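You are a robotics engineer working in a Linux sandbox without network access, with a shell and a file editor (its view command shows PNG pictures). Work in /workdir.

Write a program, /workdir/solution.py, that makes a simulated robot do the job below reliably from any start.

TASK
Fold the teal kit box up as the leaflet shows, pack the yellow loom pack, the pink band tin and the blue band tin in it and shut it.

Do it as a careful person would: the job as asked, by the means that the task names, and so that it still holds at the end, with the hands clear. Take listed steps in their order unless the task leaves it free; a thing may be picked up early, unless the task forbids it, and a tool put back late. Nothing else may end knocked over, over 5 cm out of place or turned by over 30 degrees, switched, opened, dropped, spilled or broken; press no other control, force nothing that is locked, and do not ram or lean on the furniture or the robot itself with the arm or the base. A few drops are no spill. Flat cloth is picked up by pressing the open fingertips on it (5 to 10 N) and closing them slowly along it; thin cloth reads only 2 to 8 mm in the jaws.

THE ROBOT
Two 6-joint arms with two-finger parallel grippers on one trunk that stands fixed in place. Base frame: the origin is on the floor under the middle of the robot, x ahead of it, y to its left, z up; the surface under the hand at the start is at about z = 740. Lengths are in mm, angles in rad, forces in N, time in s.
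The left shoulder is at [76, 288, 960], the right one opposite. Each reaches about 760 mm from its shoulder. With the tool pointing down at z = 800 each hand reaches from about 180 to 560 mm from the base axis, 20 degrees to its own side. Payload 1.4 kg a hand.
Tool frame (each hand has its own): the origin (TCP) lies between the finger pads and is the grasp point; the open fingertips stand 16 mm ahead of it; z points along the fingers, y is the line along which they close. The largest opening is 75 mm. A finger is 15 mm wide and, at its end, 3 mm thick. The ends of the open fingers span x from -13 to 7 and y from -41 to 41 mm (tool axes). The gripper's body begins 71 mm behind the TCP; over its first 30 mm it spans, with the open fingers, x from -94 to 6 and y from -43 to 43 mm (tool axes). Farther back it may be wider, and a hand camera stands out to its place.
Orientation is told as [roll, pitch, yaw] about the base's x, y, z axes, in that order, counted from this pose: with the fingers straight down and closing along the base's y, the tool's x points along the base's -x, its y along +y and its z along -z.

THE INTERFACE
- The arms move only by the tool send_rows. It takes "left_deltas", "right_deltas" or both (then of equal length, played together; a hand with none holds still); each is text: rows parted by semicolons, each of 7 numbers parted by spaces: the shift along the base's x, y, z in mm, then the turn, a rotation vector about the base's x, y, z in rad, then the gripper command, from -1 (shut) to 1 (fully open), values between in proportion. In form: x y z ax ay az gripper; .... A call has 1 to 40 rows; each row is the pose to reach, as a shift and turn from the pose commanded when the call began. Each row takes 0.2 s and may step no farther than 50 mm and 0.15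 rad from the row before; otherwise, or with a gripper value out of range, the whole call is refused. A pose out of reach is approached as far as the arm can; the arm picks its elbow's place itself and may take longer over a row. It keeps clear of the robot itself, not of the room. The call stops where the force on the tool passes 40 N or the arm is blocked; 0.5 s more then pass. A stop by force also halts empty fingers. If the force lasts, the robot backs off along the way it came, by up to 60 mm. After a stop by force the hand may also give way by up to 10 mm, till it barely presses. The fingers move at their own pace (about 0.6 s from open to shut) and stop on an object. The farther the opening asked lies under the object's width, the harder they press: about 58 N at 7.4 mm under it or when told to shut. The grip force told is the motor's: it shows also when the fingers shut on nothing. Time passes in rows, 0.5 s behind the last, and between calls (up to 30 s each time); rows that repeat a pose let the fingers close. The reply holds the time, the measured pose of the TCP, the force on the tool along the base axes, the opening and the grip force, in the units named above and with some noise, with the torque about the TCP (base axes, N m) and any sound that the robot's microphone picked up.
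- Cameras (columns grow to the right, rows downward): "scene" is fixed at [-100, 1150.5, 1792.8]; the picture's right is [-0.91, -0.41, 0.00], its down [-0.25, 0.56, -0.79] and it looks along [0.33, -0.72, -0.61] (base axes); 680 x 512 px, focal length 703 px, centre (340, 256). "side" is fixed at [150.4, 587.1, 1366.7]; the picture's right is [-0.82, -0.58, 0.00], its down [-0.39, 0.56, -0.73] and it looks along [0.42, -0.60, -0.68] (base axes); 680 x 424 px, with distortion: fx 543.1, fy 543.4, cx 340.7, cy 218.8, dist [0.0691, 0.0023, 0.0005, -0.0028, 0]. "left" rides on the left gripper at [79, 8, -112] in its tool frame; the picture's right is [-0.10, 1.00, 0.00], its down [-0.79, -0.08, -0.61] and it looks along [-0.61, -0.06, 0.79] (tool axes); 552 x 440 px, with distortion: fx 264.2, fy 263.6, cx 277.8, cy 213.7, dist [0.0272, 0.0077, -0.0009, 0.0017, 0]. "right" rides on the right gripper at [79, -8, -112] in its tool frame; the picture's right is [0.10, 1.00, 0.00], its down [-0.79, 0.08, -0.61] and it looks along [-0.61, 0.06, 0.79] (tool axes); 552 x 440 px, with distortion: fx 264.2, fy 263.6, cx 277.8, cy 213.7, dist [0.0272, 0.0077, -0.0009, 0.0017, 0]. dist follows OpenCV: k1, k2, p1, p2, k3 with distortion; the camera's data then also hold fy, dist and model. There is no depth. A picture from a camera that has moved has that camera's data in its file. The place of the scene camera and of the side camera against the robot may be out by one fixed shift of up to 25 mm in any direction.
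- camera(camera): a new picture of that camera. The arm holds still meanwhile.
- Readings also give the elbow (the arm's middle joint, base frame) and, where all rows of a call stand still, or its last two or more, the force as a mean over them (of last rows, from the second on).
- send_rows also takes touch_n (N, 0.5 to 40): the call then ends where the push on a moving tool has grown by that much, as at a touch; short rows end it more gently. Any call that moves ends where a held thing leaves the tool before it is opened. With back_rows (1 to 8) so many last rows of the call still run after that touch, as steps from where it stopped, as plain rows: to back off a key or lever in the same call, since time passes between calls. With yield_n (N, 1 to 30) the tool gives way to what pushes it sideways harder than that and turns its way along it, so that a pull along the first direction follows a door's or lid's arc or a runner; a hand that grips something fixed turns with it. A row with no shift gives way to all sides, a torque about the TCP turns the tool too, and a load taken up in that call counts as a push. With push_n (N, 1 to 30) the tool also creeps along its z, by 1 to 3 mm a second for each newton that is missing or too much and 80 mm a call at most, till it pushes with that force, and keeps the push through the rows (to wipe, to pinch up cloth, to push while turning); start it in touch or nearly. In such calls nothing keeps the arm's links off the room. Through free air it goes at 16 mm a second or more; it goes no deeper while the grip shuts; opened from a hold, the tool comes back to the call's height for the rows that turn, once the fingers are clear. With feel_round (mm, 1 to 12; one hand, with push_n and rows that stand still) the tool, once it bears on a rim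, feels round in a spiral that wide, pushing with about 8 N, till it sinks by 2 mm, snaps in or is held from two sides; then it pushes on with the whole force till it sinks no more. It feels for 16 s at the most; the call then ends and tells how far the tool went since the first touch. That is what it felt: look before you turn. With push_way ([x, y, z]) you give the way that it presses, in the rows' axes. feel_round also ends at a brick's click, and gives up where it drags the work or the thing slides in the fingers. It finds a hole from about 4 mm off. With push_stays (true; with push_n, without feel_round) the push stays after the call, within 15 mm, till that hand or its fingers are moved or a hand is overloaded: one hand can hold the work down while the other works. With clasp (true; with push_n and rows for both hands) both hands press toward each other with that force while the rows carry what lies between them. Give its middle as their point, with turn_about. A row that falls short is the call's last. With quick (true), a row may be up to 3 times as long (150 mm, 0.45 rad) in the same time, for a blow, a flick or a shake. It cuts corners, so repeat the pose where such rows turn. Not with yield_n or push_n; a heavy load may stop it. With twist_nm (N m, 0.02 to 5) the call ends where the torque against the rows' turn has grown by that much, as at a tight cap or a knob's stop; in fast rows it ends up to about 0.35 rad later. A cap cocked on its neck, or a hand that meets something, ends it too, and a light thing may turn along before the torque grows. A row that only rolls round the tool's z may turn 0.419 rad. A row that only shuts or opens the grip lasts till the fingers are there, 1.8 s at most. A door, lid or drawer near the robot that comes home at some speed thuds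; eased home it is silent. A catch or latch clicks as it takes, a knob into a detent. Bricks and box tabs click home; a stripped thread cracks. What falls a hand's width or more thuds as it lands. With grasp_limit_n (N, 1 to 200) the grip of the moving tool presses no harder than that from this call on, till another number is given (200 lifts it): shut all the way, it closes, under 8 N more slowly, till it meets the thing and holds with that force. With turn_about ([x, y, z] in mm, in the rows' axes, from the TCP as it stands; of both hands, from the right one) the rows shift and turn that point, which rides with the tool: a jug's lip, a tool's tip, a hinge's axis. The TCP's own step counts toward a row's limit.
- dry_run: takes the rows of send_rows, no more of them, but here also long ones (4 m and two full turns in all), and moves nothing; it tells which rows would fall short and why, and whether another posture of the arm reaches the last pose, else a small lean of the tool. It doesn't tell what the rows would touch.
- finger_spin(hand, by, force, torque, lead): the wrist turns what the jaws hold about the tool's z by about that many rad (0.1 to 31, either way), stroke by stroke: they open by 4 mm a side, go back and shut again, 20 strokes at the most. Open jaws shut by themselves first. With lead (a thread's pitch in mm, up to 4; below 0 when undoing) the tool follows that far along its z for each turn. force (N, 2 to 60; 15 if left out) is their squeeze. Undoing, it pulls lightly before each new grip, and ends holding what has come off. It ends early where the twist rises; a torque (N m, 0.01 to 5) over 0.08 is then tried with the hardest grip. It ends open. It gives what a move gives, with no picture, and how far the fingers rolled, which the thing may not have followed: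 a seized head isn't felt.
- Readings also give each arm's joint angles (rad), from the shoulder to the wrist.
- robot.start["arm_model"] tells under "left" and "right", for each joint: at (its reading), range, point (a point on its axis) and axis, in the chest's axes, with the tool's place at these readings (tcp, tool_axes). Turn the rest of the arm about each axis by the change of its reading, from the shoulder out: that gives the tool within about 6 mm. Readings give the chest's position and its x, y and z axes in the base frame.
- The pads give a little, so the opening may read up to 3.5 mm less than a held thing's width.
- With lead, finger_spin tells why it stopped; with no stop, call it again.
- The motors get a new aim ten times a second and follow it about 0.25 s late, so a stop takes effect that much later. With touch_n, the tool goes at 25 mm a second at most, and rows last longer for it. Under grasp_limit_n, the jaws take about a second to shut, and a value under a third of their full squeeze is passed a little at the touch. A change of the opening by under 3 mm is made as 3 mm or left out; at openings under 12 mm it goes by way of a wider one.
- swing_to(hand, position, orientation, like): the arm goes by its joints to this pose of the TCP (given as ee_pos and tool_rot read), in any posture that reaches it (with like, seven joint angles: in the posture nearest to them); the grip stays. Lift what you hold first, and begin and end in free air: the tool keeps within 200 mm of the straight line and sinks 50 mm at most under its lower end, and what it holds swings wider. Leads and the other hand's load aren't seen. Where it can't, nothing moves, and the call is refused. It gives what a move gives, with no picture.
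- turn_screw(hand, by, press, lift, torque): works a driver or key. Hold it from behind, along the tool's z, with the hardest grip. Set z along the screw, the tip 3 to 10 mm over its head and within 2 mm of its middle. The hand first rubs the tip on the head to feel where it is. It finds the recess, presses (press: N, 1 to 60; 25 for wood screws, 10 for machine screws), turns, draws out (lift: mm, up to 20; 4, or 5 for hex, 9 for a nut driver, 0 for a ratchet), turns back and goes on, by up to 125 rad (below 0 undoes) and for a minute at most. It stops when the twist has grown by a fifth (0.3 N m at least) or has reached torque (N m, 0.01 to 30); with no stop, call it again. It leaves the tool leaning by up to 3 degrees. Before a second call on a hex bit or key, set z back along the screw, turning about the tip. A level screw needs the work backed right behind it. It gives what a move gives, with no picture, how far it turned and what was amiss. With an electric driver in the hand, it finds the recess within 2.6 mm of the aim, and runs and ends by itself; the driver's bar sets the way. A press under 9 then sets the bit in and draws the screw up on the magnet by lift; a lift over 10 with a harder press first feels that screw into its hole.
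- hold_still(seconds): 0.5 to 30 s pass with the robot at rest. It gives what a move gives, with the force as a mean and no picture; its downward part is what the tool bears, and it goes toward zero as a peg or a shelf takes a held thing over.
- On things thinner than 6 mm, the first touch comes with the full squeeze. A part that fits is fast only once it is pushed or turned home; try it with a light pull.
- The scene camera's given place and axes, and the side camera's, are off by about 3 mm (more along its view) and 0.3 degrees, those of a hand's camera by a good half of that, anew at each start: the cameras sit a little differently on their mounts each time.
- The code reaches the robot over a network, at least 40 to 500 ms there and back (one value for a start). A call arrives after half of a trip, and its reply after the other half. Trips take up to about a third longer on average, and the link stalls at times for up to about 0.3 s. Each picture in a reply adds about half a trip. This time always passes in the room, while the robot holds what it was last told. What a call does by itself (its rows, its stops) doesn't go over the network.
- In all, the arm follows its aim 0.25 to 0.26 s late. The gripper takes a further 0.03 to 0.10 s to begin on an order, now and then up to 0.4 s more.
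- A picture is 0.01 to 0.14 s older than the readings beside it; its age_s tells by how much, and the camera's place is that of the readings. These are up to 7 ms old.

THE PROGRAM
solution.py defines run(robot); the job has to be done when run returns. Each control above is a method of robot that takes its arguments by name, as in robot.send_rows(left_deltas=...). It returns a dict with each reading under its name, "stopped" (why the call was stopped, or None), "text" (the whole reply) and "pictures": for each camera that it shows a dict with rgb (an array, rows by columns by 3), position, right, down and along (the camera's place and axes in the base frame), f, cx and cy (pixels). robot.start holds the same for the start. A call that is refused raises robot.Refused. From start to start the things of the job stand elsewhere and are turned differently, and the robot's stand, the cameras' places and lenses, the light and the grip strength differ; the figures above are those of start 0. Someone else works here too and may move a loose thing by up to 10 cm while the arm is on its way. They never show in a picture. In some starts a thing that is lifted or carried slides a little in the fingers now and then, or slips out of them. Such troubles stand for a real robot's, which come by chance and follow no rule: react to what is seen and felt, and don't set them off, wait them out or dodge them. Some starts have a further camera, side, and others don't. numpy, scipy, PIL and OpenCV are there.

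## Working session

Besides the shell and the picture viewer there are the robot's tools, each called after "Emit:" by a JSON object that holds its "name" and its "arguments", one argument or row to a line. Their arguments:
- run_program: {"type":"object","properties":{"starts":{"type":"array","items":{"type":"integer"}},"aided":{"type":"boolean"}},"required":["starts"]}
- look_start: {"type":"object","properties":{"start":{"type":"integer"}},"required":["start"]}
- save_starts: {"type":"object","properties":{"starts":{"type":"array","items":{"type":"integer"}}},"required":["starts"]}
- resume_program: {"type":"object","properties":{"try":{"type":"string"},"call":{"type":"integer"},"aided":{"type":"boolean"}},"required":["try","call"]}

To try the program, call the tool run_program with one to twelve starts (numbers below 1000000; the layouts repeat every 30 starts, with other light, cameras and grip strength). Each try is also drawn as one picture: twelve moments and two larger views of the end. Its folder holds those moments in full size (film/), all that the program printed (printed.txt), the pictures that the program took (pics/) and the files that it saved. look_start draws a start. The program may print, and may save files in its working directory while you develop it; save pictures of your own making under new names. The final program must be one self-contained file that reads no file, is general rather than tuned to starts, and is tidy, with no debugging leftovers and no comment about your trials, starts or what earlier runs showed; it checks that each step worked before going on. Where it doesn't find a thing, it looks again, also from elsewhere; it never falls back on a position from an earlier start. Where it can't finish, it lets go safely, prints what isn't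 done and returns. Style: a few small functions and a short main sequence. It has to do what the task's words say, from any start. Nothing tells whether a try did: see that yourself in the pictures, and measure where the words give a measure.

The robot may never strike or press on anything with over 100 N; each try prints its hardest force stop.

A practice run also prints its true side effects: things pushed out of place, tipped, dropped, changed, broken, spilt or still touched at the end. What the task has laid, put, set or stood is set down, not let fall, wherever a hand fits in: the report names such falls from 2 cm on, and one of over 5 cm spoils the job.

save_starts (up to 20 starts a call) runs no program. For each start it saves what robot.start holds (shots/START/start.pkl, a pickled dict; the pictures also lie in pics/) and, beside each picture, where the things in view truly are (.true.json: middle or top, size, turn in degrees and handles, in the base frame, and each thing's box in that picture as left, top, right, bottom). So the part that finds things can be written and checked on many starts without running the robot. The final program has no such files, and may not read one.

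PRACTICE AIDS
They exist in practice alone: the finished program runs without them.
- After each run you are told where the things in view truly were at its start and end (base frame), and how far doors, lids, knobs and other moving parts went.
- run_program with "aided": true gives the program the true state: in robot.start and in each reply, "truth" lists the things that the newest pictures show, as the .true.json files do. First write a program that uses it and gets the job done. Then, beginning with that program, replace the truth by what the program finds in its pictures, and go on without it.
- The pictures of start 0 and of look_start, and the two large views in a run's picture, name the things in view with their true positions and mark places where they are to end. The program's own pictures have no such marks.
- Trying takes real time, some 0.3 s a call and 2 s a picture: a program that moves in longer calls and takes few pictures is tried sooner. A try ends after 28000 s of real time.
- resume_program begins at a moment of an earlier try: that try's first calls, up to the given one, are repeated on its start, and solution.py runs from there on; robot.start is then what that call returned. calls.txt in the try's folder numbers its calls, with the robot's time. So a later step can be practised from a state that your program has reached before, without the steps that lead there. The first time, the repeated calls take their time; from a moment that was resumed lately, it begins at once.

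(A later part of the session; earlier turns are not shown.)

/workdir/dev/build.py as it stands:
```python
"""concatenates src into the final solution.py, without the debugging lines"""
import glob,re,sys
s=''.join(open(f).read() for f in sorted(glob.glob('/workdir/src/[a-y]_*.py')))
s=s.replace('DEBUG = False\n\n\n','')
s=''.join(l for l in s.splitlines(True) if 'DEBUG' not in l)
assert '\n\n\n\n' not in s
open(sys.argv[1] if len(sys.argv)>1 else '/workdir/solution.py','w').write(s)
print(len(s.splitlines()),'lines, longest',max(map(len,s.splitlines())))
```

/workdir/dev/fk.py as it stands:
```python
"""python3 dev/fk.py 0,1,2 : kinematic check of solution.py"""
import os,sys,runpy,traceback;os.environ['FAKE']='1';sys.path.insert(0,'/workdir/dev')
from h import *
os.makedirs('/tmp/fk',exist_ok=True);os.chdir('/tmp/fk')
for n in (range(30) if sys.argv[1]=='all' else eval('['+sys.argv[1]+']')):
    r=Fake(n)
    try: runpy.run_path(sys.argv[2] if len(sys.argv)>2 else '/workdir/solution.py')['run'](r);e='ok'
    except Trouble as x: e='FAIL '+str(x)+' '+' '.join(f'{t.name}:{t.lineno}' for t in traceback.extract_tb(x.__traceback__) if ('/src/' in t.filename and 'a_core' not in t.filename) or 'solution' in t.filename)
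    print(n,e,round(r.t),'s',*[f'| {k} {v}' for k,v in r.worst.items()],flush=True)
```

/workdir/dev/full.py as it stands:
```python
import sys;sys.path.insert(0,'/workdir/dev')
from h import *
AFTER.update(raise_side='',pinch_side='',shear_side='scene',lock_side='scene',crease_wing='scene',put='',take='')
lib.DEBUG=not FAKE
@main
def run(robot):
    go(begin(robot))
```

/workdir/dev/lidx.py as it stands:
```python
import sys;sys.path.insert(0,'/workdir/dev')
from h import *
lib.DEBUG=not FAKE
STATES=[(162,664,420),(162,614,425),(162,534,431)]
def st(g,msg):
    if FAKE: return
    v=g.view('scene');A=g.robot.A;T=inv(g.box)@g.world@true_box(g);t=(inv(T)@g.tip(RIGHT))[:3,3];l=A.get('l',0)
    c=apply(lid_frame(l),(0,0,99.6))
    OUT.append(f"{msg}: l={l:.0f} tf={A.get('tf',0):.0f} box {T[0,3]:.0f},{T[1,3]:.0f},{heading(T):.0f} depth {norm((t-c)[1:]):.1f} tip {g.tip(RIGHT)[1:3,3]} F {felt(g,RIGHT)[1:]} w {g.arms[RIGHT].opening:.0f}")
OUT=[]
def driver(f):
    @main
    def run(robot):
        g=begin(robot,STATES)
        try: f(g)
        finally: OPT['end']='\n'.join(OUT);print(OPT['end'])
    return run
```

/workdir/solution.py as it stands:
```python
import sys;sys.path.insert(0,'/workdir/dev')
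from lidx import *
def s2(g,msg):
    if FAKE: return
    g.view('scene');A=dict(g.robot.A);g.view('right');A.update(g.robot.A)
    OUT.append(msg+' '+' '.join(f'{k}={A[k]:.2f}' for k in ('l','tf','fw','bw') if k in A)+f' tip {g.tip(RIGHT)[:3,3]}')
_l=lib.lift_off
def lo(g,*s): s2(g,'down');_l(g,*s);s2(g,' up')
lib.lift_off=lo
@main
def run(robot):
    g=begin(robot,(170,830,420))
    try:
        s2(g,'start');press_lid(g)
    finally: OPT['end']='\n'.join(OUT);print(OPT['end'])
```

Emit:
{"name": "resume_program", "arguments": {
  "try": "170_start420",
  "call": 703,
  "aided": true
}}

```text
start 420: the program ran to its end; ended at 861 s after 22 calls; force stops 0; side effects: none; picture: runs/173_start420/film.png
truly, at the start (base frame, mm): teal kit box middle [397.0, 58.0, 741.0], turned -69.0 degrees; yellow loom pack middle [430.0, -267.0, 759.0], turned -157.0 degrees; teal kit box inside top [401.0, 59.0, 742.0], turned -69.0 degrees; pink band tin middle [371.0, -130.0, 759.0], turned -157.0 degrees; blue band tin middle [401.0, -199.0, 759.0], turned -157.0 degrees; party goods board middle [401.0, -198.0, 745.0], turned -157.0 degrees; teal kit box left front ear middle [290.0, 129.0, 741.0], turned to 0.0 degrees (shut 90.0, open 0.0); teal kit box front wall middle [326.0, 31.0, 741.0], turned to 0.0 degrees (shut 90.0, open 0.0); teal kit box right front ear middle [365.0, -67.0, 741.0], turned to -0.1 degrees (shut 90.0, open 0.0); teal kit box left outer wall middle [357.0, 161.0, 741.0], turned to -0.0 degrees (shut 90.0, open 0.0); teal kit box right inner wall middle [456.0, -96.0, 741.0], turned to -0.0 degrees (shut 90.0, open 0.0); teal kit box left wall top middle [347.0, 187.0, 741.0], turned to 0.0 degrees (shut 90.0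, open 0.0); teal kit box right wall top middle [446.0, -71.0, 741.0], turned to -0.0 degrees (shut 90.0, open 0.0); teal kit box left inner wall middle [338.0, 212.0, 741.0], turned to 0.0 degrees (shut 90.0, open 0.0); teal kit box right outer wall middle [437.0, -46.0, 741.0], turned to -0.1 degrees (shut 90.0, open 0.0); teal kit box left back ear middle [429.0, 183.0, 741.0], turned to 0.0 degrees (shut 90.0, open 0.0)
truly, at the end (base frame, mm): pink band tin middle [406.0, 109.0, 752.0], turned -50.0 degrees; teal kit box lid middle [416.0, 63.0, 789.0], turned to 91.3 degrees (shut 90.0, open 0.0); teal kit box front wall middle [364.0, 62.0, 766.0], turned to 89.6 degrees (shut 90.0, open 0.0); teal kit box tuck flap middle [366.0, 62.0, 765.0], turned to 88.2 degrees (shut 90.0, open 0.0); teal kit box right wall top middle [418.0, -20.0, 791.0], turned to 91.6 degrees (shut 90.0, open 0.0); teal kit box right lid wing middle [417.0, -13.0, 771.0], turned to 93.5 degrees (shut 90.0, open 0.0); teal kit box right inner wall middle [418.0, -17.0, 767.0], turned to 87.5 degrees (shut 90.0, open 0.0); teal kit box right outer wall middle [418.0, -23.0, 766.0], turned to 89.5 degrees (shut 90.0, open 0.0); teal kit box left wall top middle [413.0, 147.0, 791.0], turned to 97.0 degrees (shut 90.0, open 0.0); teal kit box back wall middle [466.0, 65.0, 766.0], turned to 90.9 degrees (shut 90.0, open 0.0); teal kit box left lid wing middle [413.0, 140.0, 771.0], turned to 92.3 degrees (shut 90.0, open 0.0); teal kit box left inner wall middle [413.0, 144.0, 766.0], turned to 82.2 degrees (shut 90.0, open 0.0); teal kit box left outer wall middle [413.0, 149.0, 766.0], turned to 89.5 degrees (shut 90.0, open 0.0); party goods board middle [400.0, -198.0, 744.0],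 turned -156.0 degrees; kit box leaflet middle [766.0, 95.0, 873.0], turned -85.0 degrees
truly, parts that move: teal kit box left front ear turns from 90 (shut) to 0 (open) degrees: 0 at the start, 0 to 0 on the way, 0 at the end; teal kit box front wall turns from 90 (shut) to 0 (open) degrees: 0 at the start, 0 to 90 on the way, 89.6 at the end; teal kit box right front ear turns from 90 (shut) to 0 (open) degrees: -0.1 at the start, -0.1 to 89.4 on the way, 89.4 at the end; teal kit box left outer wall turns from 90 (shut) to 0 (open) degrees: -0 at the start, -0 to 89.5 on the way, 89.5 at the end; teal kit box right inner wall turns from 90 (shut) to 0 (open) degrees: -0 at the start, -0 to 87.5 on the way, 87.5 at the end; teal kit box left wall top turns from 90 (shut) to 0 (open) degrees: 0 at the start, 0 to 97 on the way, 97 at the end; teal kit box right wall top turns from 90 (shut) to 0 (open) degrees: -0 at the start, -0 to 91.6 on the way, 91.6 at the end; teal kit box left inner wall turns from 90 (shut) to 0 (open) degrees: 0 at the start, 0 to 82.2 on the way, 82.2 at the end
start l=83.10 tf=95.60 fw=89.40 bw=90.90 tip [ 75.9 -51.5 163.2]
down l=89.90 tf=89.60 fw=90.00 bw=90.50 tip [ 17.9 -48.7  52.8]
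 up l=90.00 tf=89.50 fw=90.00 bw=90.40 tip [ 16.6 -51.1 124.4]
down l=91.50 tf=88.00 fw=89.60 bw=90.90 tip [ 17.2 -41.1  51.4]
 up l=91.30 tf=88.20 fw=89.60 bw=90.90 tip [ 17.7 -43.7 122.9]
```

```bash
cd /workdir; ls; ls bak | tail -20; wc -l src/*.py; diff -r bak/src_160 src
```

```text
__pycache__
bak
dev
pics
runs
shots
solution.py
src
start0
solution_140.py
solution_152.py
solution_161.py
src_101
src_108
src_112
src_124
src_126
src_134
src_137
src_141
src_145
src_150
src_151
src_160
src_168
  361 src/a_core.py
  200 src/b_see.py
  100 src/c_survey.py
  146 src/d_hands.py
  130 src/e_walls.py
  138 src/f_sides.py
  122 src/g_lid.py
  161 src/h_goods.py
  164 src/y_main.py
 1522 total
diff -r bak/src_160/d_hands.py src/d_hands.py
110c110,111
<         rig.move(side, (back(shift(z=40) @ grip, 30), 30, FREE), back(grip, 35), grip, step=20, wait=0)
---
>         way = [hand(*READY), back(grip, 75)] if rig.folds.get("lid", 0) > 20 else [back(shift(z=40) @ grip, 30)]
>         rig.move(side, (way[0], 30, FREE), *way[1:], back(grip, 35), grip, step=20, wait=0)
diff -r bak/src_160/g_lid.py src/g_lid.py
69c69
<     rest = np.clip(rig.folds["lid"], -48, 20 if rig.holder else 52)
---
>     rest = np.clip(rig.folds["lid"], -48, 52)
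75,76c75,76
<         lean, depth, out = (np.interp(lid, (-44, -15, 20, 52), values)
<                             for values in ((13, 8, -29, -5), (9, 14, 11, 18), (29, 32, 42, 42)))
---
>         lean, depth, out = (np.interp(lid, (-44, -15, 20, 60), values)
>                             for values in ((13, 8, -29, 13), (9, 14, 11, 28), (29, 32, 42, 42)))
81c81
<     lid = max(rest, 20)
---
>     lid = 20 if rest < 20 else 60
85,86c85,86
<         lid = max(rest, least)
<         rig.move(RIGHT, squeezing(lid, tuck, push(lid, along if rig.holder else 1)), step=6, wait=2)
---
>         lid = max(min(lid, 54), least)
>         rig.move(RIGHT, squeezing(lid, tuck, push(lid, along)), step=6, wait=2)
88a89,91
>     # Creased further than it is carried, the flap pushes less and stays between the fingertips.
>     for tuck in (149, 135):
>         rig.move(RIGHT, squeezing(lid, tuck, None), step=6, wait=2)
111,118c114,122
<     """Presses the lid home near its front edge, once the tuck flap is in."""
<     home = on_card(shift(12, -36, 50.75) @ hand(0, 0, 0, 0, 10, 15), 20)
<     rig.move(RIGHT, (shift(z=60) @ home, 20, FREE), shift(z=36) @ home, step=30, wait=0)
<     rig.move(RIGHT, (shift(z=22) @ home, None, (0, 0, -1.5)), home, (home, None, (0, 0, -10)), step=6)
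<     if rig.tip(RIGHT)[2, 3] - home[2, 3] > 7:
<         raise Trouble("the lid does not go down")
<     rig.folds.update(lid=88, tuck=102)
<     lift_off(rig, RIGHT)
---
>     """Presses the lid home once the tuck flap is in: on the front wall's rim, which is pushed against the flap, and behind that."""
>     for y, push in ((-45, (0, 3, -18)), (-36, (0, 0, -10))):
>         home = on_card(shift(12, y, 50.75) @ hand(0, 0, 0, 0, 10, 15), 20)
>         rig.move(RIGHT, (shift(z=60) @ home, 20, FREE), shift(z=36) @ home, step=30, wait=0)
>         rig.move(RIGHT, (shift(z=22) @ home, None, (0, 0, -1.5)), home, (home, None, push), step=6, wait=2)
>         if rig.tip(RIGHT)[2, 3] - home[2, 3] > 7:
>             raise Trouble("the lid does not go down")
>         rig.folds.update(lid=88, tuck=102)
>         lift_off(rig, RIGHT)
diff -r bak/src_160/y_main.py src/y_main.py
103c103
<     if rig.folds["lid"] < 20:
---
>     if rig.folds["lid"] < 62:
107d106
<     if rig.folds["lid"] < 62:
```

```bash
cd /workdir; cp -r src bak/src_174; timeout 500 python3 dev/fk.py 11 /workdir/dev/full.py 2>&1 | tail -30; python3 dev/build.py; cp solution.py bak/solution_174.py; wc -l solution.py
```

```text
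11 ok 694 s | shear_side:107l wrist37 | shear_side:114l wrist37 | lock_side:127l wrist60 | lock_side:128l wrist55 | lift_off:30l wrist55
1513 lines, longest 132
1513 solution.py
```

```bash
cd /workdir; sed -n 1,420p solution.py
```

```text
"""Folds the teal kit box, packs the loom pack and the two tins in it and shuts it.

Lengths are in mm and angles in degrees, except for joint angles and rotation vectors (rad).
The box frame lies under the middle of the box's floor: x to the right, y toward the lid, z up.
Hand poses are those of the point between the fingertips, written for the right hand in the box
frame; for the left hand they are mirrored.
"""
import re

import cv2
import numpy as np
from numpy.linalg import inv, norm
from scipy.ndimage import map_coordinates
from scipy.optimize import least_squares
from scipy.spatial.transform import Rotation

LEFT, RIGHT = -1, 1
NAME = {LEFT: "left", RIGHT: "right"}
TABLE = 740.0
CARD = 1.5
FREE = (0, 0, 0)


class Trouble(Exception):
    """A step did not work."""


class OutOfReach(Trouble):
    """A move was not begun, since the arm would not get there."""


# ---------------------------------------------------------------- poses

def pose(turn=(0, 0, 0), at=(0, 0, 0)):
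    matrix = np.eye(4)
    matrix[:3, :3] = cv2.Rodrigues(np.array(turn, float))[0]
    matrix[:3, 3] = at
    return matrix


def shift(x=0, y=0, z=0):
    return pose(at=(x, y, z))


def rx(angle):
    return pose((np.radians(angle), 0, 0))


def ry(angle):
    return pose((0, np.radians(angle), 0))


def rz(angle):
    return pose((0, 0, np.radians(angle)))


def sin(angle):
    return np.sin(np.radians(angle))


def cos(angle):
    return np.cos(np.radians(angle))


def heading(frame):
    return np.degrees(np.arctan2(frame[1, 0], frame[0, 0]))


def apply(frame, points):
    return np.asarray(points) @ frame[:3, :3].T + frame[:3, 3]


def difference(a, b):
    """The shift and the rotation vector that lead from pose a to pose b."""
    return b[:3, 3] - a[:3, 3], Rotation.from_matrix(b[:3, :3] @ a[:3, :3].T).as_rotvec()


def blend(a, b, share):
    way, turn = difference(a, b)
    return shift(*(a[:3, 3] + way * share)) @ pose(turn * share) @ shift(*-a[:3, 3]) @ a


def steps(a, b, longest, widest):
    way, turn = difference(a, b)
    return int(max(norm(way) / longest, norm(turn) / widest)) + 1


def hand(x=0, y=0, z=0, yaw=0, out=0, front=0):
    """A hand pose. At yaw 0 the camera is in front and the fingers close along x; at 90 it is
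    on the outer side. The hand's body leans outward by `out` and to the front by `front`."""
    return shift(x, y, z) @ ry(out) @ rx(front) @ rz(yaw + 90) @ ry(180)


def back(target, distance):
    """The same pose, drawn back along the fingers."""
    return target @ shift(0, 0, -distance)


def mirrored(side, target):
    return np.diag([side, 1, 1, 1.0]) @ target @ np.diag([1, side, 1, 1.0])


TIP = shift(0, 0, 16)


# ---------------------------------------------------------------- the arms

class Arm:
    """One arm's kinematics, its calibration and what it was last told."""

    JOINTS = [0, 1, 3, 4, 5, 6]
    STIFFNESS = np.array([80, 80, 80, 10, 10, 10.0])
    FRICTION = np.array([0.18, 0.42, 0.35, 0.055, 0.048, 0.042])
    FARTHEST = 110  # with its command much farther off than this, the arm counts as blocked
    # How far joint zeros, the arm's base and its camera's mount may lie from their stated places.
    SPREAD = np.r_[np.radians([1.5, 1, 1, 4, 3, 3, 0.6, 0.9, 3]), 30, 30, 6, np.radians([0.2] * 3), [1.3] * 3]

    def __init__(self, side, start):
        self.side, self.name = side, NAME[side]
        model, chest = start["arm_model"][self.name], np.array(start["chest position"])
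        self.home, self.range, points, axes = (np.array(model[key])[self.JOINTS]
                                               for key in ("at", "range", "point", "axis"))
        self.points, self.axes = points + chest, axes / norm(axes, axis=1)[:, None]
        self.tool = pose(Rotation.from_matrix(np.array(model["tool_axes"]).T).as_rotvec(), model["tcp"] + chest)
        self.error, self.sightings = np.zeros(18), []
        self.drift, self.told, self.adrift = np.zeros(6), 75.0, False
        self.read(start)
        self.rest(self.reading)

    def chain(self, q):
        """The TCP's pose at joint angles q, and each joint's place and axis."""
        frame, points, axes = np.eye(4), [], []
        for point, axis, angle in zip(self.points, self.axes, q - self.home):
            points.append(apply(frame, point))
            axes.append(frame[:3, :3] @ axis)
            joint = pose(axis * angle)
            joint[:3, 3] = point - joint[:3, :3] @ point
            frame = frame @ joint
        return frame @ self.tool, np.array(points), np.array(axes)

    def solve(self, target, q):
        """Joint angles near q for a TCP pose, and by how much they miss it."""
        for _ in range(40):
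            tcp, points, axes = self.chain(q)
            way, turn = difference(tcp, target)
            miss = np.r_[way, 200 * turn]
            if norm(miss) < 0.03:
                break
            jacobian = np.hstack([np.cross(axes, tcp[:3, 3] - points), 200 * axes]).T
            change = np.linalg.solve(jacobian.T @ jacobian + 25 * np.eye(6), jacobian.T @ miss)
            q = q + change * min(1, 0.4 / np.abs(change).max())
        return q, norm(miss)

    def base(self, error=None):
        error = self.error if error is None else error
        return shift(350, 0, TABLE) @ pose(error[6:9], error[9:12]) @ shift(-350, 0, -TABLE)

    def tcp(self, q, error=None):
        """Where the TCP truly is when the joints read q."""
        error = self.error if error is None else error
        return self.base(error) @ self.chain(q + error[:6])[0]

    def tip(self):
        return self.tcp(self.q) @ TIP

    def reach(self, tip, q, margin=0.01):
        """Joint readings near q that bring the fingertips to a pose, or None."""
        q, miss = self.solve(inv(self.base()) @ tip @ inv(TIP), q + self.error[:6])
        q = q - self.error[:6]
        inside = np.all(q > self.range[:, 0] + margin) and np.all(q < self.range[:, 1] - margin)
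        return q if miss < 1 and inside else None

    def levers(self, q):
        """Joint torques per newton at the fingertips."""
        tcp, points, axes = self.chain(q)
        return np.cross(axes, (tcp @ TIP)[:3, 3] - points) / 1000

    def lag(self, q, push):
        """How far the soft joints must be told beyond q to rest there and push so hard."""
        return (self.levers(q) @ push + self.drift * self.FRICTION) / self.STIFFNESS

    def plan(self, tip, push):
        """Works out the TCP pose to command for the next row."""
        q = self.reach(tip, self.goal)
        if q is None:
            raise OutOfReach(f"the {self.name} hand cannot reach far enough")
        self.drift = np.clip(self.drift + (q - self.goal) / 0.003, -1, 1)
        self.goal, self.aim, self.push = q, tip, push
        tcp = self.chain(q)[0]
        for _ in range(3):
            self.planned = self.chain(q + self.lag(q, push))[0]
            push = push * min(1, self.FARTHEST / norm(difference(tcp, self.planned)[0] + 1e-6))

    def words(self, command, width):
        """A row as the robot takes it."""
        return " ".join(f"{v:.4f}" for v in np.r_[(*difference(self.command, command), width / 37.5 - 1)])

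    def read(self, reply):
        turn = Rotation.from_euler("xyz", reply[self.name + "_tool_rot"]).as_rotvec()
        self.reading = pose(turn, reply[self.name + "_ee_pos"]) @ ry(180)
        self.q = self.solve(self.reading, np.array(reply[self.name + "_joint angles"])[self.JOINTS])[0]
        self.opening = reply[self.name + "_grip_width"]

    def rest(self, command):
        """Drops what was planned: the next move starts from where the hand is."""
        self.command = self.planned = command
        self.goal, self.aim, self.push, self.width = self.q, self.tip(), np.zeros(3), self.told

    def learn(self, mount, camera):
        """Refits the calibration with one more true pose of the hand's camera; returns the worst misfit."""
        self.sightings.append((self.q, mount, camera))

        def misfit(scaled):
            error, parts = scaled * self.SPREAD, [scaled]
            for q, mount, camera in self.sightings:
                to_tip = inv(mount) @ TIP
                way, turn = difference(self.camera(q, mount, error) @ to_tip, camera @ to_tip)
                parts += [way, 220 * turn]
            return np.concatenate(parts)

        fit = least_squares(misfit, self.error / self.SPREAD, loss="soft_l1", f_scale=2, max_nfev=8)
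        self.correct(fit.x * self.SPREAD)
        return np.abs(fit.fun[18:]).max()

    def correct(self, error):
        self.error = error
        self.aim = self.tcp(self.goal) @ TIP

    def camera(self, q, mount, error=None):
        error = self.error if error is None else error
        return self.tcp(q, error) @ mount @ pose(error[12:15], error[15:])


def leg(arms, goals, step):
    """The rows that lead the arms to their goals: in each, a TCP command and an opening for each arm."""
    goals = dict(zip(arms, goals))
    count = max(max(steps(arm.aim, target, step, 0.1), int(abs(width - arm.width) / 13) + 1, int(norm(push - arm.push) / 2.6) + 1)
                for arm, (target, width, push) in goals.items())
    for left in range(count, 0, -1):
        for arm, (target, width, push) in goals.items():
            arm.width += (width - arm.width) / left
            arm.plan(blend(arm.aim, target, 1 / left), arm.push + (push - arm.push) / left)
        yield {arm: (arm.planned, arm.width) for arm in arms}


def spaced(rows):
    """The same rows, with more put in where a step would be longer than the robot allows."""
    last, fine = {arm: arm.command for arm in rows[0]}, []
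    for row in rows:
        parts = max(steps(last[arm], command, 48, 0.145) for arm, (command, _) in row.items())
        fine += [{arm: (blend(last[arm], command, part / parts), width) for arm, (command, width) in row.items()}
                 for part in range(1, parts + 1)]
        last = {arm: command for arm, (command, _) in row.items()}
    return fine


class Rig:
    """The robot, and what is known of the job: the box's pose and folds, the station where it is folded,
    the hand that holds it, the sounds heard, the places of the goods, which one the right hand carries and how."""

    def __init__(self, robot):
        self.robot = robot
        self.arms = {side: Arm(side, robot.start) for side in NAME}
        self.box, self.folds, self.station = np.eye(4), {}, None
        self.holder, self.heard = None, ""
        self.places, self.lifted, self.goods_edge = {}, set(), 0
        self.load, self.grip = None, None

    def aim(self, side):
        return mirrored(side, inv(self.box) @ self.arms[side].aim)

    def tip(self, side):
        return mirrored(side, inv(self.box) @ self.arms[side].tip())

    def move(self, side, *keys, step=12, wait=1, **options):
        """Leads a hand through keys: each a pose, or (pose, opening) or (pose, opening, push)."""
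        self.together({side: keys}, step, wait, **options)

    def attempt(self, side, *keys, **options):
        """A move that may be out of reach; tells whether it was made."""
        try:
            self.move(side, *keys, **options)
        except OutOfReach:
            return False
        return True

    def together(self, keys, step=12, wait=1, **options):
        """The same for one or both hands; they arrive at their keys at the same time."""
        arms = [self.arms[side] for side in keys]
        try:
            rows = [row for goals in zip(*keys.values()) for row in leg(arms, map(self.goal, arms, goals), step)]
            rows += rows[-1:] * wait
            while rows:
                rows = self.send(spaced(rows), options)
        except Trouble:
            for arm in arms:
                arm.rest(arm.command)
            raise

    def goal(self, arm, key):
        """A key's pose, opening and push in the base frame; what it leaves out stays as it is."""
        target, width, push = (*key, None)[:3] if isinstance(key, tuple) else (key, None, None)
        return (self.box @ mirrored(arm.side, target), arm.width if width is None else min(width, 75),
                arm.push if push is None else self.box[:3, :3] @ np.multiply(push, (arm.side, 1, 1)))

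    def send(self, rows, options):
        """Plays as many rows as one call takes; returns those that are left."""
        deltas = {arm.name + "_deltas": ";".join(arm.words(*row[arm]) for row in rows[:40]) for arm in rows[0]}
        if "fall short" in self.robot.dry_run(**deltas)["text"]:
            raise OutOfReach("a move would fall short")
        reply = self.robot.send_rows(**deltas, **options)
        self.heard += reply["text"]
        stop = re.search(r"row (\d+)", reply["stopped"] or "")
        played = min(int(stop[1]) if stop else 40, len(rows))
        for arm, order in rows[played - 1].items():
            arm.command, arm.told = order
        orders = {arm: (arm.command, arm.told) for arm in self.arms.values()}
        for arm in orders:
            before = arm.reading
            arm.read(reply)
            if reply["stopped"]:
                arm.command, arm.adrift = arm.reading if arm in rows[0] else before, True
        if not reply["stopped"]:
            return rows[played:]
        # Card that slides out from between open fingers ends a call too; the move then simply goes on.
        if any(f"({arm.name} hand): the held thing left" in reply["stopped"] and arm.told > 2 for arm in rows[0]):
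            return [{**orders, **row} for row in rows[played - 1:]]
        for arm in orders:
            arm.rest(arm.command)
        raise Trouble(reply["stopped"])

    def anchor(self, side):
        """After a stop the commanded pose is only roughly known: this sets it anew, in free air."""
        arm = self.arms[side]
        if arm.adrift:
            turn = Rotation.from_matrix((arm.command @ ry(180))[:3, :3]).as_euler("xyz")
            arm.read(self.robot.swing_to(hand=arm.name, position=arm.command[:3, 3].tolist(), orientation=turn.tolist(),
                                         like=np.insert(arm.q, 2, 0).tolist()))
            arm.adrift = False

    def grasp(self, side, force=200):
        """Shuts the fingers with no more than that force; returns the opening."""
        self.move(side, (self.aim(side), 0), wait=3, grasp_limit_n=force)
        for _ in range(4):
            before = self.arms[side].opening
            self.move(side, self.aim(side), wait=0)
            if before - self.arms[side].opening < 0.5:
                break
        return self.arms[side].opening

    def view(self, camera):
        """A new picture of a hand's camera (given by its side) or of a fixed one (by name)."""
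        name = NAME.get(camera, camera)
        if camera in NAME:
            self.anchor(camera)
        view = View(self.robot.camera(camera=name)["pictures"][name])
        if camera in NAME:
            arm = self.arms[camera]
            view.mount = inv(arm.reading) @ view.pose
            view.pose = arm.camera(arm.q, view.mount)
        return view


# ---------------------------------------------------------------- the box's shape

def symmetric(half):
    return half + [(-x, y) for x, y in reversed(half)]


def blank_panels():
    """For each panel of the flat blank: its parent, a point of its crease, its way out, its rim."""
    panels = {
        "floor": (None, (0, 0), (0, 1), symmetric([(85.7, -51), (85.7, 51)])),
        "front": ("floor", (0, -51), (0, -1), symmetric([(7.5, -94), (10.5, -101.2), (83.3, -101.2), (83.3, -51)])),
        "back": ("floor", (0, 51), (0, 1), symmetric([(83.3, 51), (83.3, 100), (77.2, 101)])),
        "lid": ("back", (0, 101), (0, 1), symmetric([(77.2, 101), (77.2, 200.6)])),
        "tuck": ("lid", (0, 200.6), (0, 1), symmetric([(72, 200.6), (72, 228), (65.6, 241.5), (52, 245.8)]))}
    ear = [(83.3, 53), (129.8, 56.7), (129.8, 83.8), (105, 98.3), (83.3, 99.6)]
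    wing = [(77.2, 103.5), (86, 106), (96.4, 113), (107.5, 127), (118.5, 146), (118.5, 182), (77.2, 196.5)]
    for side in NAME:
        for name, parent, rim in (
                ("front ear", "front", [(x, -y) for x, y in ear]), ("back ear", "back", ear), ("wing", "lid", wing),
                ("outer", "floor", [(85.7, -52.6), (135.7, -52.6), (135.7, 52.6), (85.7, 52.6)]),
                ("top", ("outer", side), [(135.7, -48.8), (140.4, -48.6), (140.4, 48.6), (135.7, 48.8)]),
                ("inner", ("top", side), [(140.4, -48.6), (189, -45.7), (189, 45.7), (140.4, 48.6)])):
            rim = [(side * x, y) for x, y in rim]
            panels[name, side] = parent, rim[0], (side, 0), rim
    return panels


def rim_samples(rim, spacing=3.0):
    """Points along a rim, each with the rim's direction and its outward normal."""
    rim = np.array(rim, float)
    sense = np.sign(cv2.contourArea(rim.astype(np.float32), True))
    for a, b in zip(rim, np.roll(rim, -1, 0)):
        along = (b - a) / norm(b - a)
        for t in np.linspace(0, 1, int(norm(b - a) / spacing) + 2)[:-1]:
            yield [*(a + t * (b - a)), 0], [*along, 0], [sense * along[1], -sense * along[0], 0]


PANELS = blank_panels()
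RIMS = [np.array(list(rim_samples(panel[3]))) for panel in PANELS.values()]
OWNER = np.concatenate([np.full(len(rim), i) for i, rim in enumerate(RIMS)])
SAMPLES = np.concatenate(RIMS)


def panel_frames(folds):
    frames = {None: shift(z=CARD / 2)}
    for name, (parent, crease, way, _) in PANELS.items():
        turn = np.radians(folds.get(name, 0)) * np.array([way[1], -way[0], 0])
        frames[name] = frames[parent] @ shift(*crease) @ pose(turn) @ shift(*np.negative(crease))
    return np.array([frames[name] for name in PANELS])


def placed(frames, owner, points):
    return np.einsum("nij,nj->ni", frames[owner, :3, :3], points) + frames[owner, :3, 3]


# ---------------------------------------------------------------- seeing the box
```

```bash
cd /workdir; sed -n 420,800p solution.py
```

```text
class View:
    """A picture with its camera. `card` is 1 on teal, -1 on the light table and 0 where unsure."""

    def __init__(self, picture):
        self.rgb = picture["rgb"].astype(np.float32)
        axes = np.array([picture["right"], picture["down"], picture["along"]]).T
        self.pose = pose(Rotation.from_matrix(axes).as_rotvec(), picture["position"])
        self.focal = np.array([picture["f"], picture.get("fy", picture["f"])])
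        self.centre = np.array([picture["cx"], picture["cy"]])
        self.lens = picture.get("dist", np.zeros(5))
        smooth = cv2.GaussianBlur(self.rgb, (0, 0), 0.8) + 6
        cyan = smooth[..., 1:].mean(2)
        self.teal = (cyan - smooth[..., 0]) / (cyan + smooth[..., 0])
        light = np.clip((smooth[..., 0] - 70) / 25, 0, 1)
        self.card = np.clip((self.teal - 0.15) / 0.08, -light, 1)

    def project(self, points, camera=None):
        local = apply(inv(self.pose if camera is None else camera), points)
        depth = np.maximum(local[..., 2], 1)
        x, y = np.clip(local[..., 0] / depth, -3, 3), np.clip(local[..., 1] / depth, -3, 3)
        k1, k2, p1, p2, k3 = self.lens
        r = x * x + y * y
        gain = 1 + r * (k1 + r * (k2 + r * k3))
        return np.stack([x * gain + 2 * p1 * x * y + p2 * (r + 2 * x * x),
                         y * gain + 2 * p2 * x * y + p1 * (r + 2 * y * y)], -1) * self.focal + self.centre


def pick(image, pixels, outside=0.0):
    return map_coordinates(image, [pixels[..., 1], pixels[..., 0]], order=1, cval=outside)


def beyond(name, folds):
    """Whether a panel moves with one of these folds."""
    return name is not None and (name in folds or beyond(PANELS[name][0], folds))


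def filled(view, pixels, panels):
    """A mask of these panels, from the pixels of all rims."""
    mask = np.zeros(view.card.shape, np.uint8)
    for index in panels:
        cv2.fillPoly(mask, [np.int32(pixels[OWNER == index] * 8)], 1, shift=3)
    return mask


def cover(view, box, folds):
    """How much more card than table the picture shows where the box would be."""
    pixels = view.project(placed(box @ panel_frames(folds), OWNER, SAMPLES[:, 0]))
    return (view.card * filled(view, pixels, range(len(PANELS)))).sum()


def outline(view, box, folds, without=()):
    """The box's silhouette: for each point its panel, its place on that, its pixel and normal."""
    shown = np.array([not beyond(name, without) for name in PANELS])
    frames = box @ panel_frames(folds)
    point, along, outward = SAMPLES[:, 0], SAMPLES[:, 1], SAMPLES[:, 2]
    at, ahead, outside, above = (view.project(placed(frames, OWNER, point + d)) for d in (0, along, outward, (0, 0, 1)))
    normal = (ahead - at)[:, ::-1] * (1, -1)
    normal /= norm(normal, axis=1)[:, None] + 1e-9
    normal *= np.sign(((outside - at) * normal).sum(1))[:, None]
    face = np.sign(((above - at) * normal).sum(1))[:, None] * CARD / 2
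    mask = filled(view, at, np.flatnonzero(shown))
    at = at + face * (above - at)
    keep = np.all([pick(mask, at + d * normal, 1) == 0 for d in (2.5, 5)], 0) & shown[OWNER]
    return OWNER[keep], (point + face * (0, 0, 1))[keep], at[keep], normal[keep]


def agreement(view, box, folds):
    """How many points of the silhouette have card inside and table outside, less those reversed."""
    _, _, at, normal = outline(view, box, folds)
    return (pick(view.card, at - 3 * normal) - pick(view.card, at + 3 * normal)).sum() / 2


def search(view, box, folds, reach, turn, without=()):
    """The best pose of the box on the table within so many mm and degrees of the given one."""
    while reach > 3:
        owner, points, at, normal = outline(view, box, folds, without)
        if len(owner) < 20:
            break
        some = np.linspace(0, len(owner) - 1, 150).astype(int)
        points = placed(panel_frames(folds), owner[some], points[some])
        count = 21 if reach > 40 else 9
        gap = 2 * reach / (count - 1) * view.focal[0] / norm(view.pose[:3, 3] - box[:3, 3])
        card = cv2.GaussianBlur(view.card, (0, 0), max(gap / 2.5, 1))
        steps = np.linspace(-reach, reach, count)
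        ways = np.array([(x, y, 0) for x in steps for y in steps])
        best = []
        for angle in np.linspace(-turn, turn, count):
            pixels = view.project(apply(box @ rz(angle), points) + ways[:, None])
            across = normal[some] * max(gap * 0.6, 2.5)
            score = (pick(card, pixels - across) - pick(card, pixels + across)).sum(1)
            best.append((score.max(), angle, ways[score.argmax()]))
        _, angle, way = max(best, key=lambda each: each[0])
        box = shift(*way) @ box @ rz(angle)
        reach, turn = reach * 2.5 / (count - 1), turn * 3 / (count - 1)
    return box


def edges(view, at, normal, span):
    """Where the picture changes from card to table within `span` pixels of each point."""
    steps = np.arange(-span - 3, span + 3.1, 0.5)
    line = at[:, None] + steps[:, None] * normal[:, None]
    teal, red = pick(view.teal, line, np.nan), pick(view.rgb[..., 0], line, np.nan)
    valid = (teal[:, :-12] - teal[:, 12:] > 0.15) & (red[:, 12:] > red[:, :-12] * 1.6 + 10) & (red[:, 12:] > 70)
    strength = np.nan_to_num(valid * (red[:, 7:-5] - red[:, 5:-7]))
    best = strength.argmax(1)
    ramp = np.take_along_axis(red, best[:, None] + np.arange(13), 1)
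    low, high = ramp[:, :2].mean(1)[:, None], ramp[:, -2:].mean(1)[:, None]
    offset = steps[best] + 6.05 - 0.5 * np.clip((ramp - low) / (high - low + 1e-6), 0, 1).sum(1)
    return at + np.nan_to_num(offset)[:, None] * normal, (strength.max(1) > 8) & np.isfinite(offset)


def refine(view, box, folds, loose=(), camera_spread=(0.004, 1.2), box_spread=20.0):
    """Fits the camera's pose, the box's pose and the loose folds to the edges in the picture.
    Returns them with the number of edge points that agree."""
    spread = np.r_[np.repeat(camera_spread, 3), box_spread, box_spread, box_spread / 2, [15] * len(loose)]
    start, scaled, agreeing = view.pose, np.zeros(len(spread)), 0

    def state(scaled):
        x = scaled * spread
        angles = {**folds, **{name: folds.get(name, 0) + d for name, d in zip(loose, x[9:])}}
        return start @ pose(x[:3], x[3:6]), box @ shift(x[6], x[7]) @ rz(x[8]), angles

    for span in (12, 7, 4, 2):
        view.pose, *shape = state(scaled)
        owner, points, at, normal = outline(view, *shape)
        target, found = edges(view, at, normal, span)
        if found.sum() < 25:
            agreeing = 0
            break
        owner, points, target, normal = owner[found], points[found], target[found], normal[found]

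        def misfit(scaled):
            camera, place, angles = state(scaled)
            pixels = view.project(placed(place @ panel_frames(angles), owner, points), camera)
            off, soft = ((pixels - target) * normal).sum(1), max(span / 5, 0.5)
            return np.r_[np.sign(off) * np.sqrt(np.log1p((off / soft) ** 2)) * 0.4, scaled]

        fit = least_squares(misfit, scaled, method="lm", max_nfev=12 * len(scaled))
        scaled, agreeing = fit.x, int((np.abs(fit.fun[:len(owner)]) < 0.55).sum())
    view.pose = start
    return (*state(scaled), agreeing)


# ---------------------------------------------------------------- finding the blank

def spot(x, y, turn=0):
    """A box frame at a place on the table, turned by so much from facing the robot."""
    return shift(x, y, TABLE) @ rz(turn - 90)


def seen_from(rig, side, frame):
    """Turns hand poses in another box frame into poses in the present one."""
    flip = np.diag([side, 1, 1, 1.0])
    return flip @ inv(rig.box) @ frame @ flip


def stand_aside(rig, *sides):
    keys = {}
    for side in sides:
        frame = spot(330, np.clip(rig.box[1, 3], 0, 200))
        keys[side] = [(seen_from(rig, side, frame) @ hand(260, -20, 170, 30, 5, 15), None, FREE)]
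    rig.together(keys, step=40, wait=0)


def locate(rig, view, *loose, reach=110):
    """Finds the box anew in a picture and measures the loose folds; tells whether it is seen clearly."""
    fits = []
    for box in (rig.box, *(search(view, rig.box, rig.folds, reach, 25, without) for without in {(), loose})):
        folds = dict(rig.folds)
        for name in loose:
            folds[name] = max(range(-50, 140, 3), key=lambda angle: cover(view, box, {**folds, name: angle}))
        fits.append(refine(view, box, folds, loose))
    _, box, folds, agreeing = max(fits, key=lambda fit: fit[3])
    if agreeing > 115:
        rig.box, rig.folds = box, folds
    return agreeing > 115


def look(rig, side, *loose):
    """Looks at the box with a hand's camera, if need be from a second place."""
    for place, reach in (((75, -40, 165, 25, 12, 20), 110), ((130, -20, 175, 45, 20, 20), 170)):
        frame = spot(np.clip(rig.box[0, 3], 365, 400), rig.box[1, 3])
        rig.move(side, (seen_from(rig, side, frame) @ hand(*place), 0, FREE), step=35, wait=2)
        if locate(rig, rig.view(side), *loose, reach=reach):
            return
    raise Trouble("the box is not seen clearly")


def find_blank(rig, views):
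    """Searches the table that both hands reach, and takes the blank's rough pose from the picture that shows it best."""
    middle = spot(360, 130)
    found = [(search(view, middle, {}, 240, 60), view) for view in views]
    box, view = max(found, key=lambda each: agreement(each[1], each[0], {}))
    seen = agreement(view, box, {}) > 220
    rig.box = box if seen else middle
    return seen


def calibrate(rig, side):
    """Looks at the blank from several postures to learn where the hand truly is."""
    arm, misfit = rig.arms[side], 0
    frame = spot(np.clip(rig.box[0, 3] + 40, 365, 390), np.clip(rig.box[1, 3], 40, 160 if side == LEFT else 110))
    for x, y, z, *turns in ((75, -40, 165, 25, 12, 20), (30, -30, 120, 0, 0, 15), (90, -20, 85, -10, 40, 5),
                            (30, 0, 70, 10, 0, 28), (60, -20, 110, 45, -5, 15), (110, 10, 80, 50, 25, 22),
                            (130, 30, 110, 90, 10, 10), (100, 0, 70, 90, 38, 10), (70, 20, 70, 70, 15, -8)):
        if not rig.attempt(side, (seen_from(rig, side, arm.base() @ frame) @ hand(x, y, z, *turns), 30), step=35, wait=2):
            continue
        view = rig.view(side)
        view.pose = rig.box @ inv(search(view, rig.box, {}, 40 if arm.sightings else 90, 10)) @ view.pose
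        camera, _, _, agreeing = refine(view, rig.box, {}, camera_spread=(0.05, 15), box_spread=0.01)
        if agreeing > 110:
            misfit = arm.learn(view.mount, camera)
    stand_aside(rig, side)
    return len(arm.sightings) >= 6 and misfit < 12


def survey(rig):
    """Finds the blank and calibrates both arms on it; begins anew if it did not lie still meanwhile."""
    views = [View(picture) for picture in rig.robot.start["pictures"].values()]
    for _ in range(4):
        for arm in rig.arms.values():
            arm.sightings = []
            arm.correct(np.zeros(18))
        seen = find_blank(rig, views)
        stand_aside(rig, LEFT, RIGHT)
        if seen and calibrate(rig, LEFT) and calibrate(rig, RIGHT):
            # The box was only roughly found: what both arms agree on as their offset is rather the box's.
            common = np.zeros(18)
            common[8:11] = np.mean([arm.error[8:11] for arm in rig.arms.values()], 0)
            rig.box = before = inv(rig.arms[LEFT].base(common)) @ rig.box
            for arm in rig.arms.values():
                arm.correct(arm.error - common)
            look(rig, LEFT)
            if steps(before, rig.box, 7, 0.05) == 1:
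                return
        stand_aside(rig, LEFT, RIGHT)
        views = [rig.view(name) for name in rig.robot.start["pictures"]]
    raise Trouble("the flat box was not seen clearly")


# ---------------------------------------------------------------- holding and moving the box

READY = (190, -25, 110, 50, 25, 12)


def lowest(target, width=0):
    """How far the lowest corner of the fingertips lies under the point between them."""
    return -min((target[:3, :3] @ (x, y, 0))[2] for x in (-5, 6) for y in (-3 - width / 2, 3 + width / 2))


def on_card(target, width=0):
    return shift(z=CARD + lowest(target, width) - 1) @ target


def press(rig, target, width, force):
    """Sets the right hand's fingertips down and presses."""
    rig.move(RIGHT, (back(shift(z=35) @ target, 55), width, FREE), shift(z=12) @ target, step=30, wait=0)
    rig.move(RIGHT, target, (target, None, (0, 0, -1.5)), (target, None, (0, 0, -force)), step=5)


def press_on(rig, x, y):
    """Holds flat card down with two fingertips, the right hand leaning out of the other's way."""
    turn = np.interp(rig.box[:2, 3].sum(), (500, 620), (0, -25))
    press(rig, on_card(shift(x, y) @ rz(turn) @ hand(yaw=90, out=38), 64), 64, 18)


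def lift_off(rig, *sides):
    rig.together({side: [(rig.aim(side), None, FREE), shift(z=12) @ rig.aim(side),
                         back(shift(z=45) @ rig.aim(side), 25)] for side in sides}, step=25, wait=0)


def drag(rig, goal, sides=(LEFT, RIGHT), force=5):
    """Slides the open blank to a new place under the fingertips; they keep in front of a lid that stands."""
    starts, ends = {}, {}
    far = 1.5 if rig.folds.get("back", 0) > 60 else np.clip((rig.box[0, 3] - 290) / 100, 0, 1)
    for side in sides:
        turned = seen_from(rig, side, spot(0, 0)) @ hand(yaw=75, out=28, front=12 * far)
        turned[:3, 3] = 0
        place = (112 - side * np.interp(rig.box[1, 3], (90, 170), (30, 0)), 25 - 35 * far, 0)
        starts[side] = shift(*place) @ on_card(turned)
        ends[side] = shift(*apply(seen_from(rig, side, goal), place)) @ on_card(turned)
    rig.together({side: [(back(at, 70), 0, FREE), shift(z=12) @ at] for side, at in starts.items()}, step=30, wait=0)
    rig.together({side: [at, (at, None, (0, 0, -1.5)), (at, None, (0, 0, -force))] for side, at in starts.items()}, step=5)
    keys = {}
    for side in sides:
        way, off = ends[side][:3, 3] - starts[side][:3, 3], rig.tip(side)[:3, 3] - starts[side][:3, 3]
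        off, push = shift(*off[:2]), force * (0.36 * way / max(norm(way), 5) - (0, 0, 1))
        keys[side] = [(off @ starts[side], None, push), off @ ends[side]]
    rig.together(keys, step=12)
    rig.box = goal
    for side in sides:
        rig.arms[side].aim = rig.arms[side].tip()
    lift_off(rig, *sides)


def free_blank(rig):
    """The goods' board may lie on the blank's flap: holds the board and draws the blank away from it."""
    find_goods(rig, *GOODS)
    first, middle, last = sorted((place[:2, 3] for place in rig.places.values()), key=lambda at: at[1])
    across = (last - first)[::-1] * (48, -48) / norm(last - first)
    beside = min((at + way for at in (first, middle, last) for way in (across, -across)),
                 key=lambda at: at[1] + 2 * max(abs(at[0] - 385), 65))

    for _ in range(3):
        gap = apply(rig.box, SAMPLES[:, 0])[:, 1].min() - last[1]
        if gap > 72:
            rig.goods_edge = last[1]
            return stand_aside(rig, RIGHT)
        press(rig, inv(rig.box) @ spot(*beside) @ hand(z=BOARD + 3, front=15), 0, 2.5)
        drag(rig, shift(0, 92 - gap) @ rig.box, [LEFT], 17)
        lift_off(rig, RIGHT)
        look(rig, LEFT)
    raise Trouble("the flat box did not come free of the board")


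def bring(rig, goal, near=20):
    """Drags the blank till it is seen to lie near the goal."""
    for _ in range(3):
        if steps(rig.box, goal, near, near / 200) == 1:
            break
        drag(rig, goal)
        look(rig, LEFT)


def clamp(rig, side, grip):
    """Shuts the fingers on the front wall and presses the box on the table."""
    rig.move(side, (grip, 0), (grip, None, FREE), wait=2)
    if not 0.5 < rig.arms[side].opening < 3:
        raise Trouble("the front wall is not between the fingers")
    rig.move(side, (grip, None, (0, 0, -15)))
    rig.move(side, shift(0, (rig.tip(side) - grip)[1, 3]) @ grip, wait=0)
    rig.holder = side


def let_go(rig):
    side, rig.holder = rig.holder, None
    if side:
        aim = rig.aim(side)
        rig.move(side, (aim, None, FREE), (aim, rig.arms[side].opening + 18), aim, back(aim, 55), hand(*READY), step=20, wait=0)


def hold(rig, side, grip=hand(47, -51, 38, 90, 48)):
    """Takes the box by its upright front wall."""
    if rig.holder != side:
        let_go(rig)
        rig.move(-side, hand(*READY), step=30, wait=0)
        look(rig, side)
        way = [hand(*READY), back(grip, 75)] if rig.folds.get("lid", 0) > 20 else [back(shift(z=40) @ grip, 30)]
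        rig.move(side, (way[0], 30, FREE), *way[1:], back(grip, 35), grip, step=20, wait=0)
        clamp(rig, side, grip)


def carry(rig, goal, *helpers):
    """Moves the held box just clear of the table."""
    keys = {}
    for side in (rig.holder, *helpers):
        grip = rig.aim(side)
        moved = seen_from(rig, side, goal) @ grip
        keys[side] = [(grip, None, FREE), shift(z=3) @ grip, shift(z=3) @ moved, moved,
                      (moved, None, (0, 0, -15 * (side == rig.holder)))]
    rig.together(keys, wait=2)
    rig.box = goal


def withdraw(rig):
    """After a trouble: the holding hand presses the box down again, the others draw back."""
    if rig.holder and rig.arms[rig.holder].opening < 0.5:
        rig.holder = None
    if rig.load and rig.arms[RIGHT].opening < GOODS[rig.load][3] - 8:
        rig.load = None
    for side, arm in rig.arms.items():
        aim = rig.aim(side)
        if side == rig.holder:
            rig.move(side, (shift(z=37 - aim[2, 3]) @ aim, 0, (0, 0, -15)))
        elif aim[2, 3] < 160:
            width = 0 if side == RIGHT and rig.load else arm.opening + 18
            rise = shift(z=max(85 - aim[2, 3], 20))
            rig.move(side, (aim, width, FREE), wait=1)
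            if not rig.attempt(side, back(aim, 20), rise @ back(aim, 45), wait=0):
                rig.attempt(side, rise @ aim, wait=0)
```

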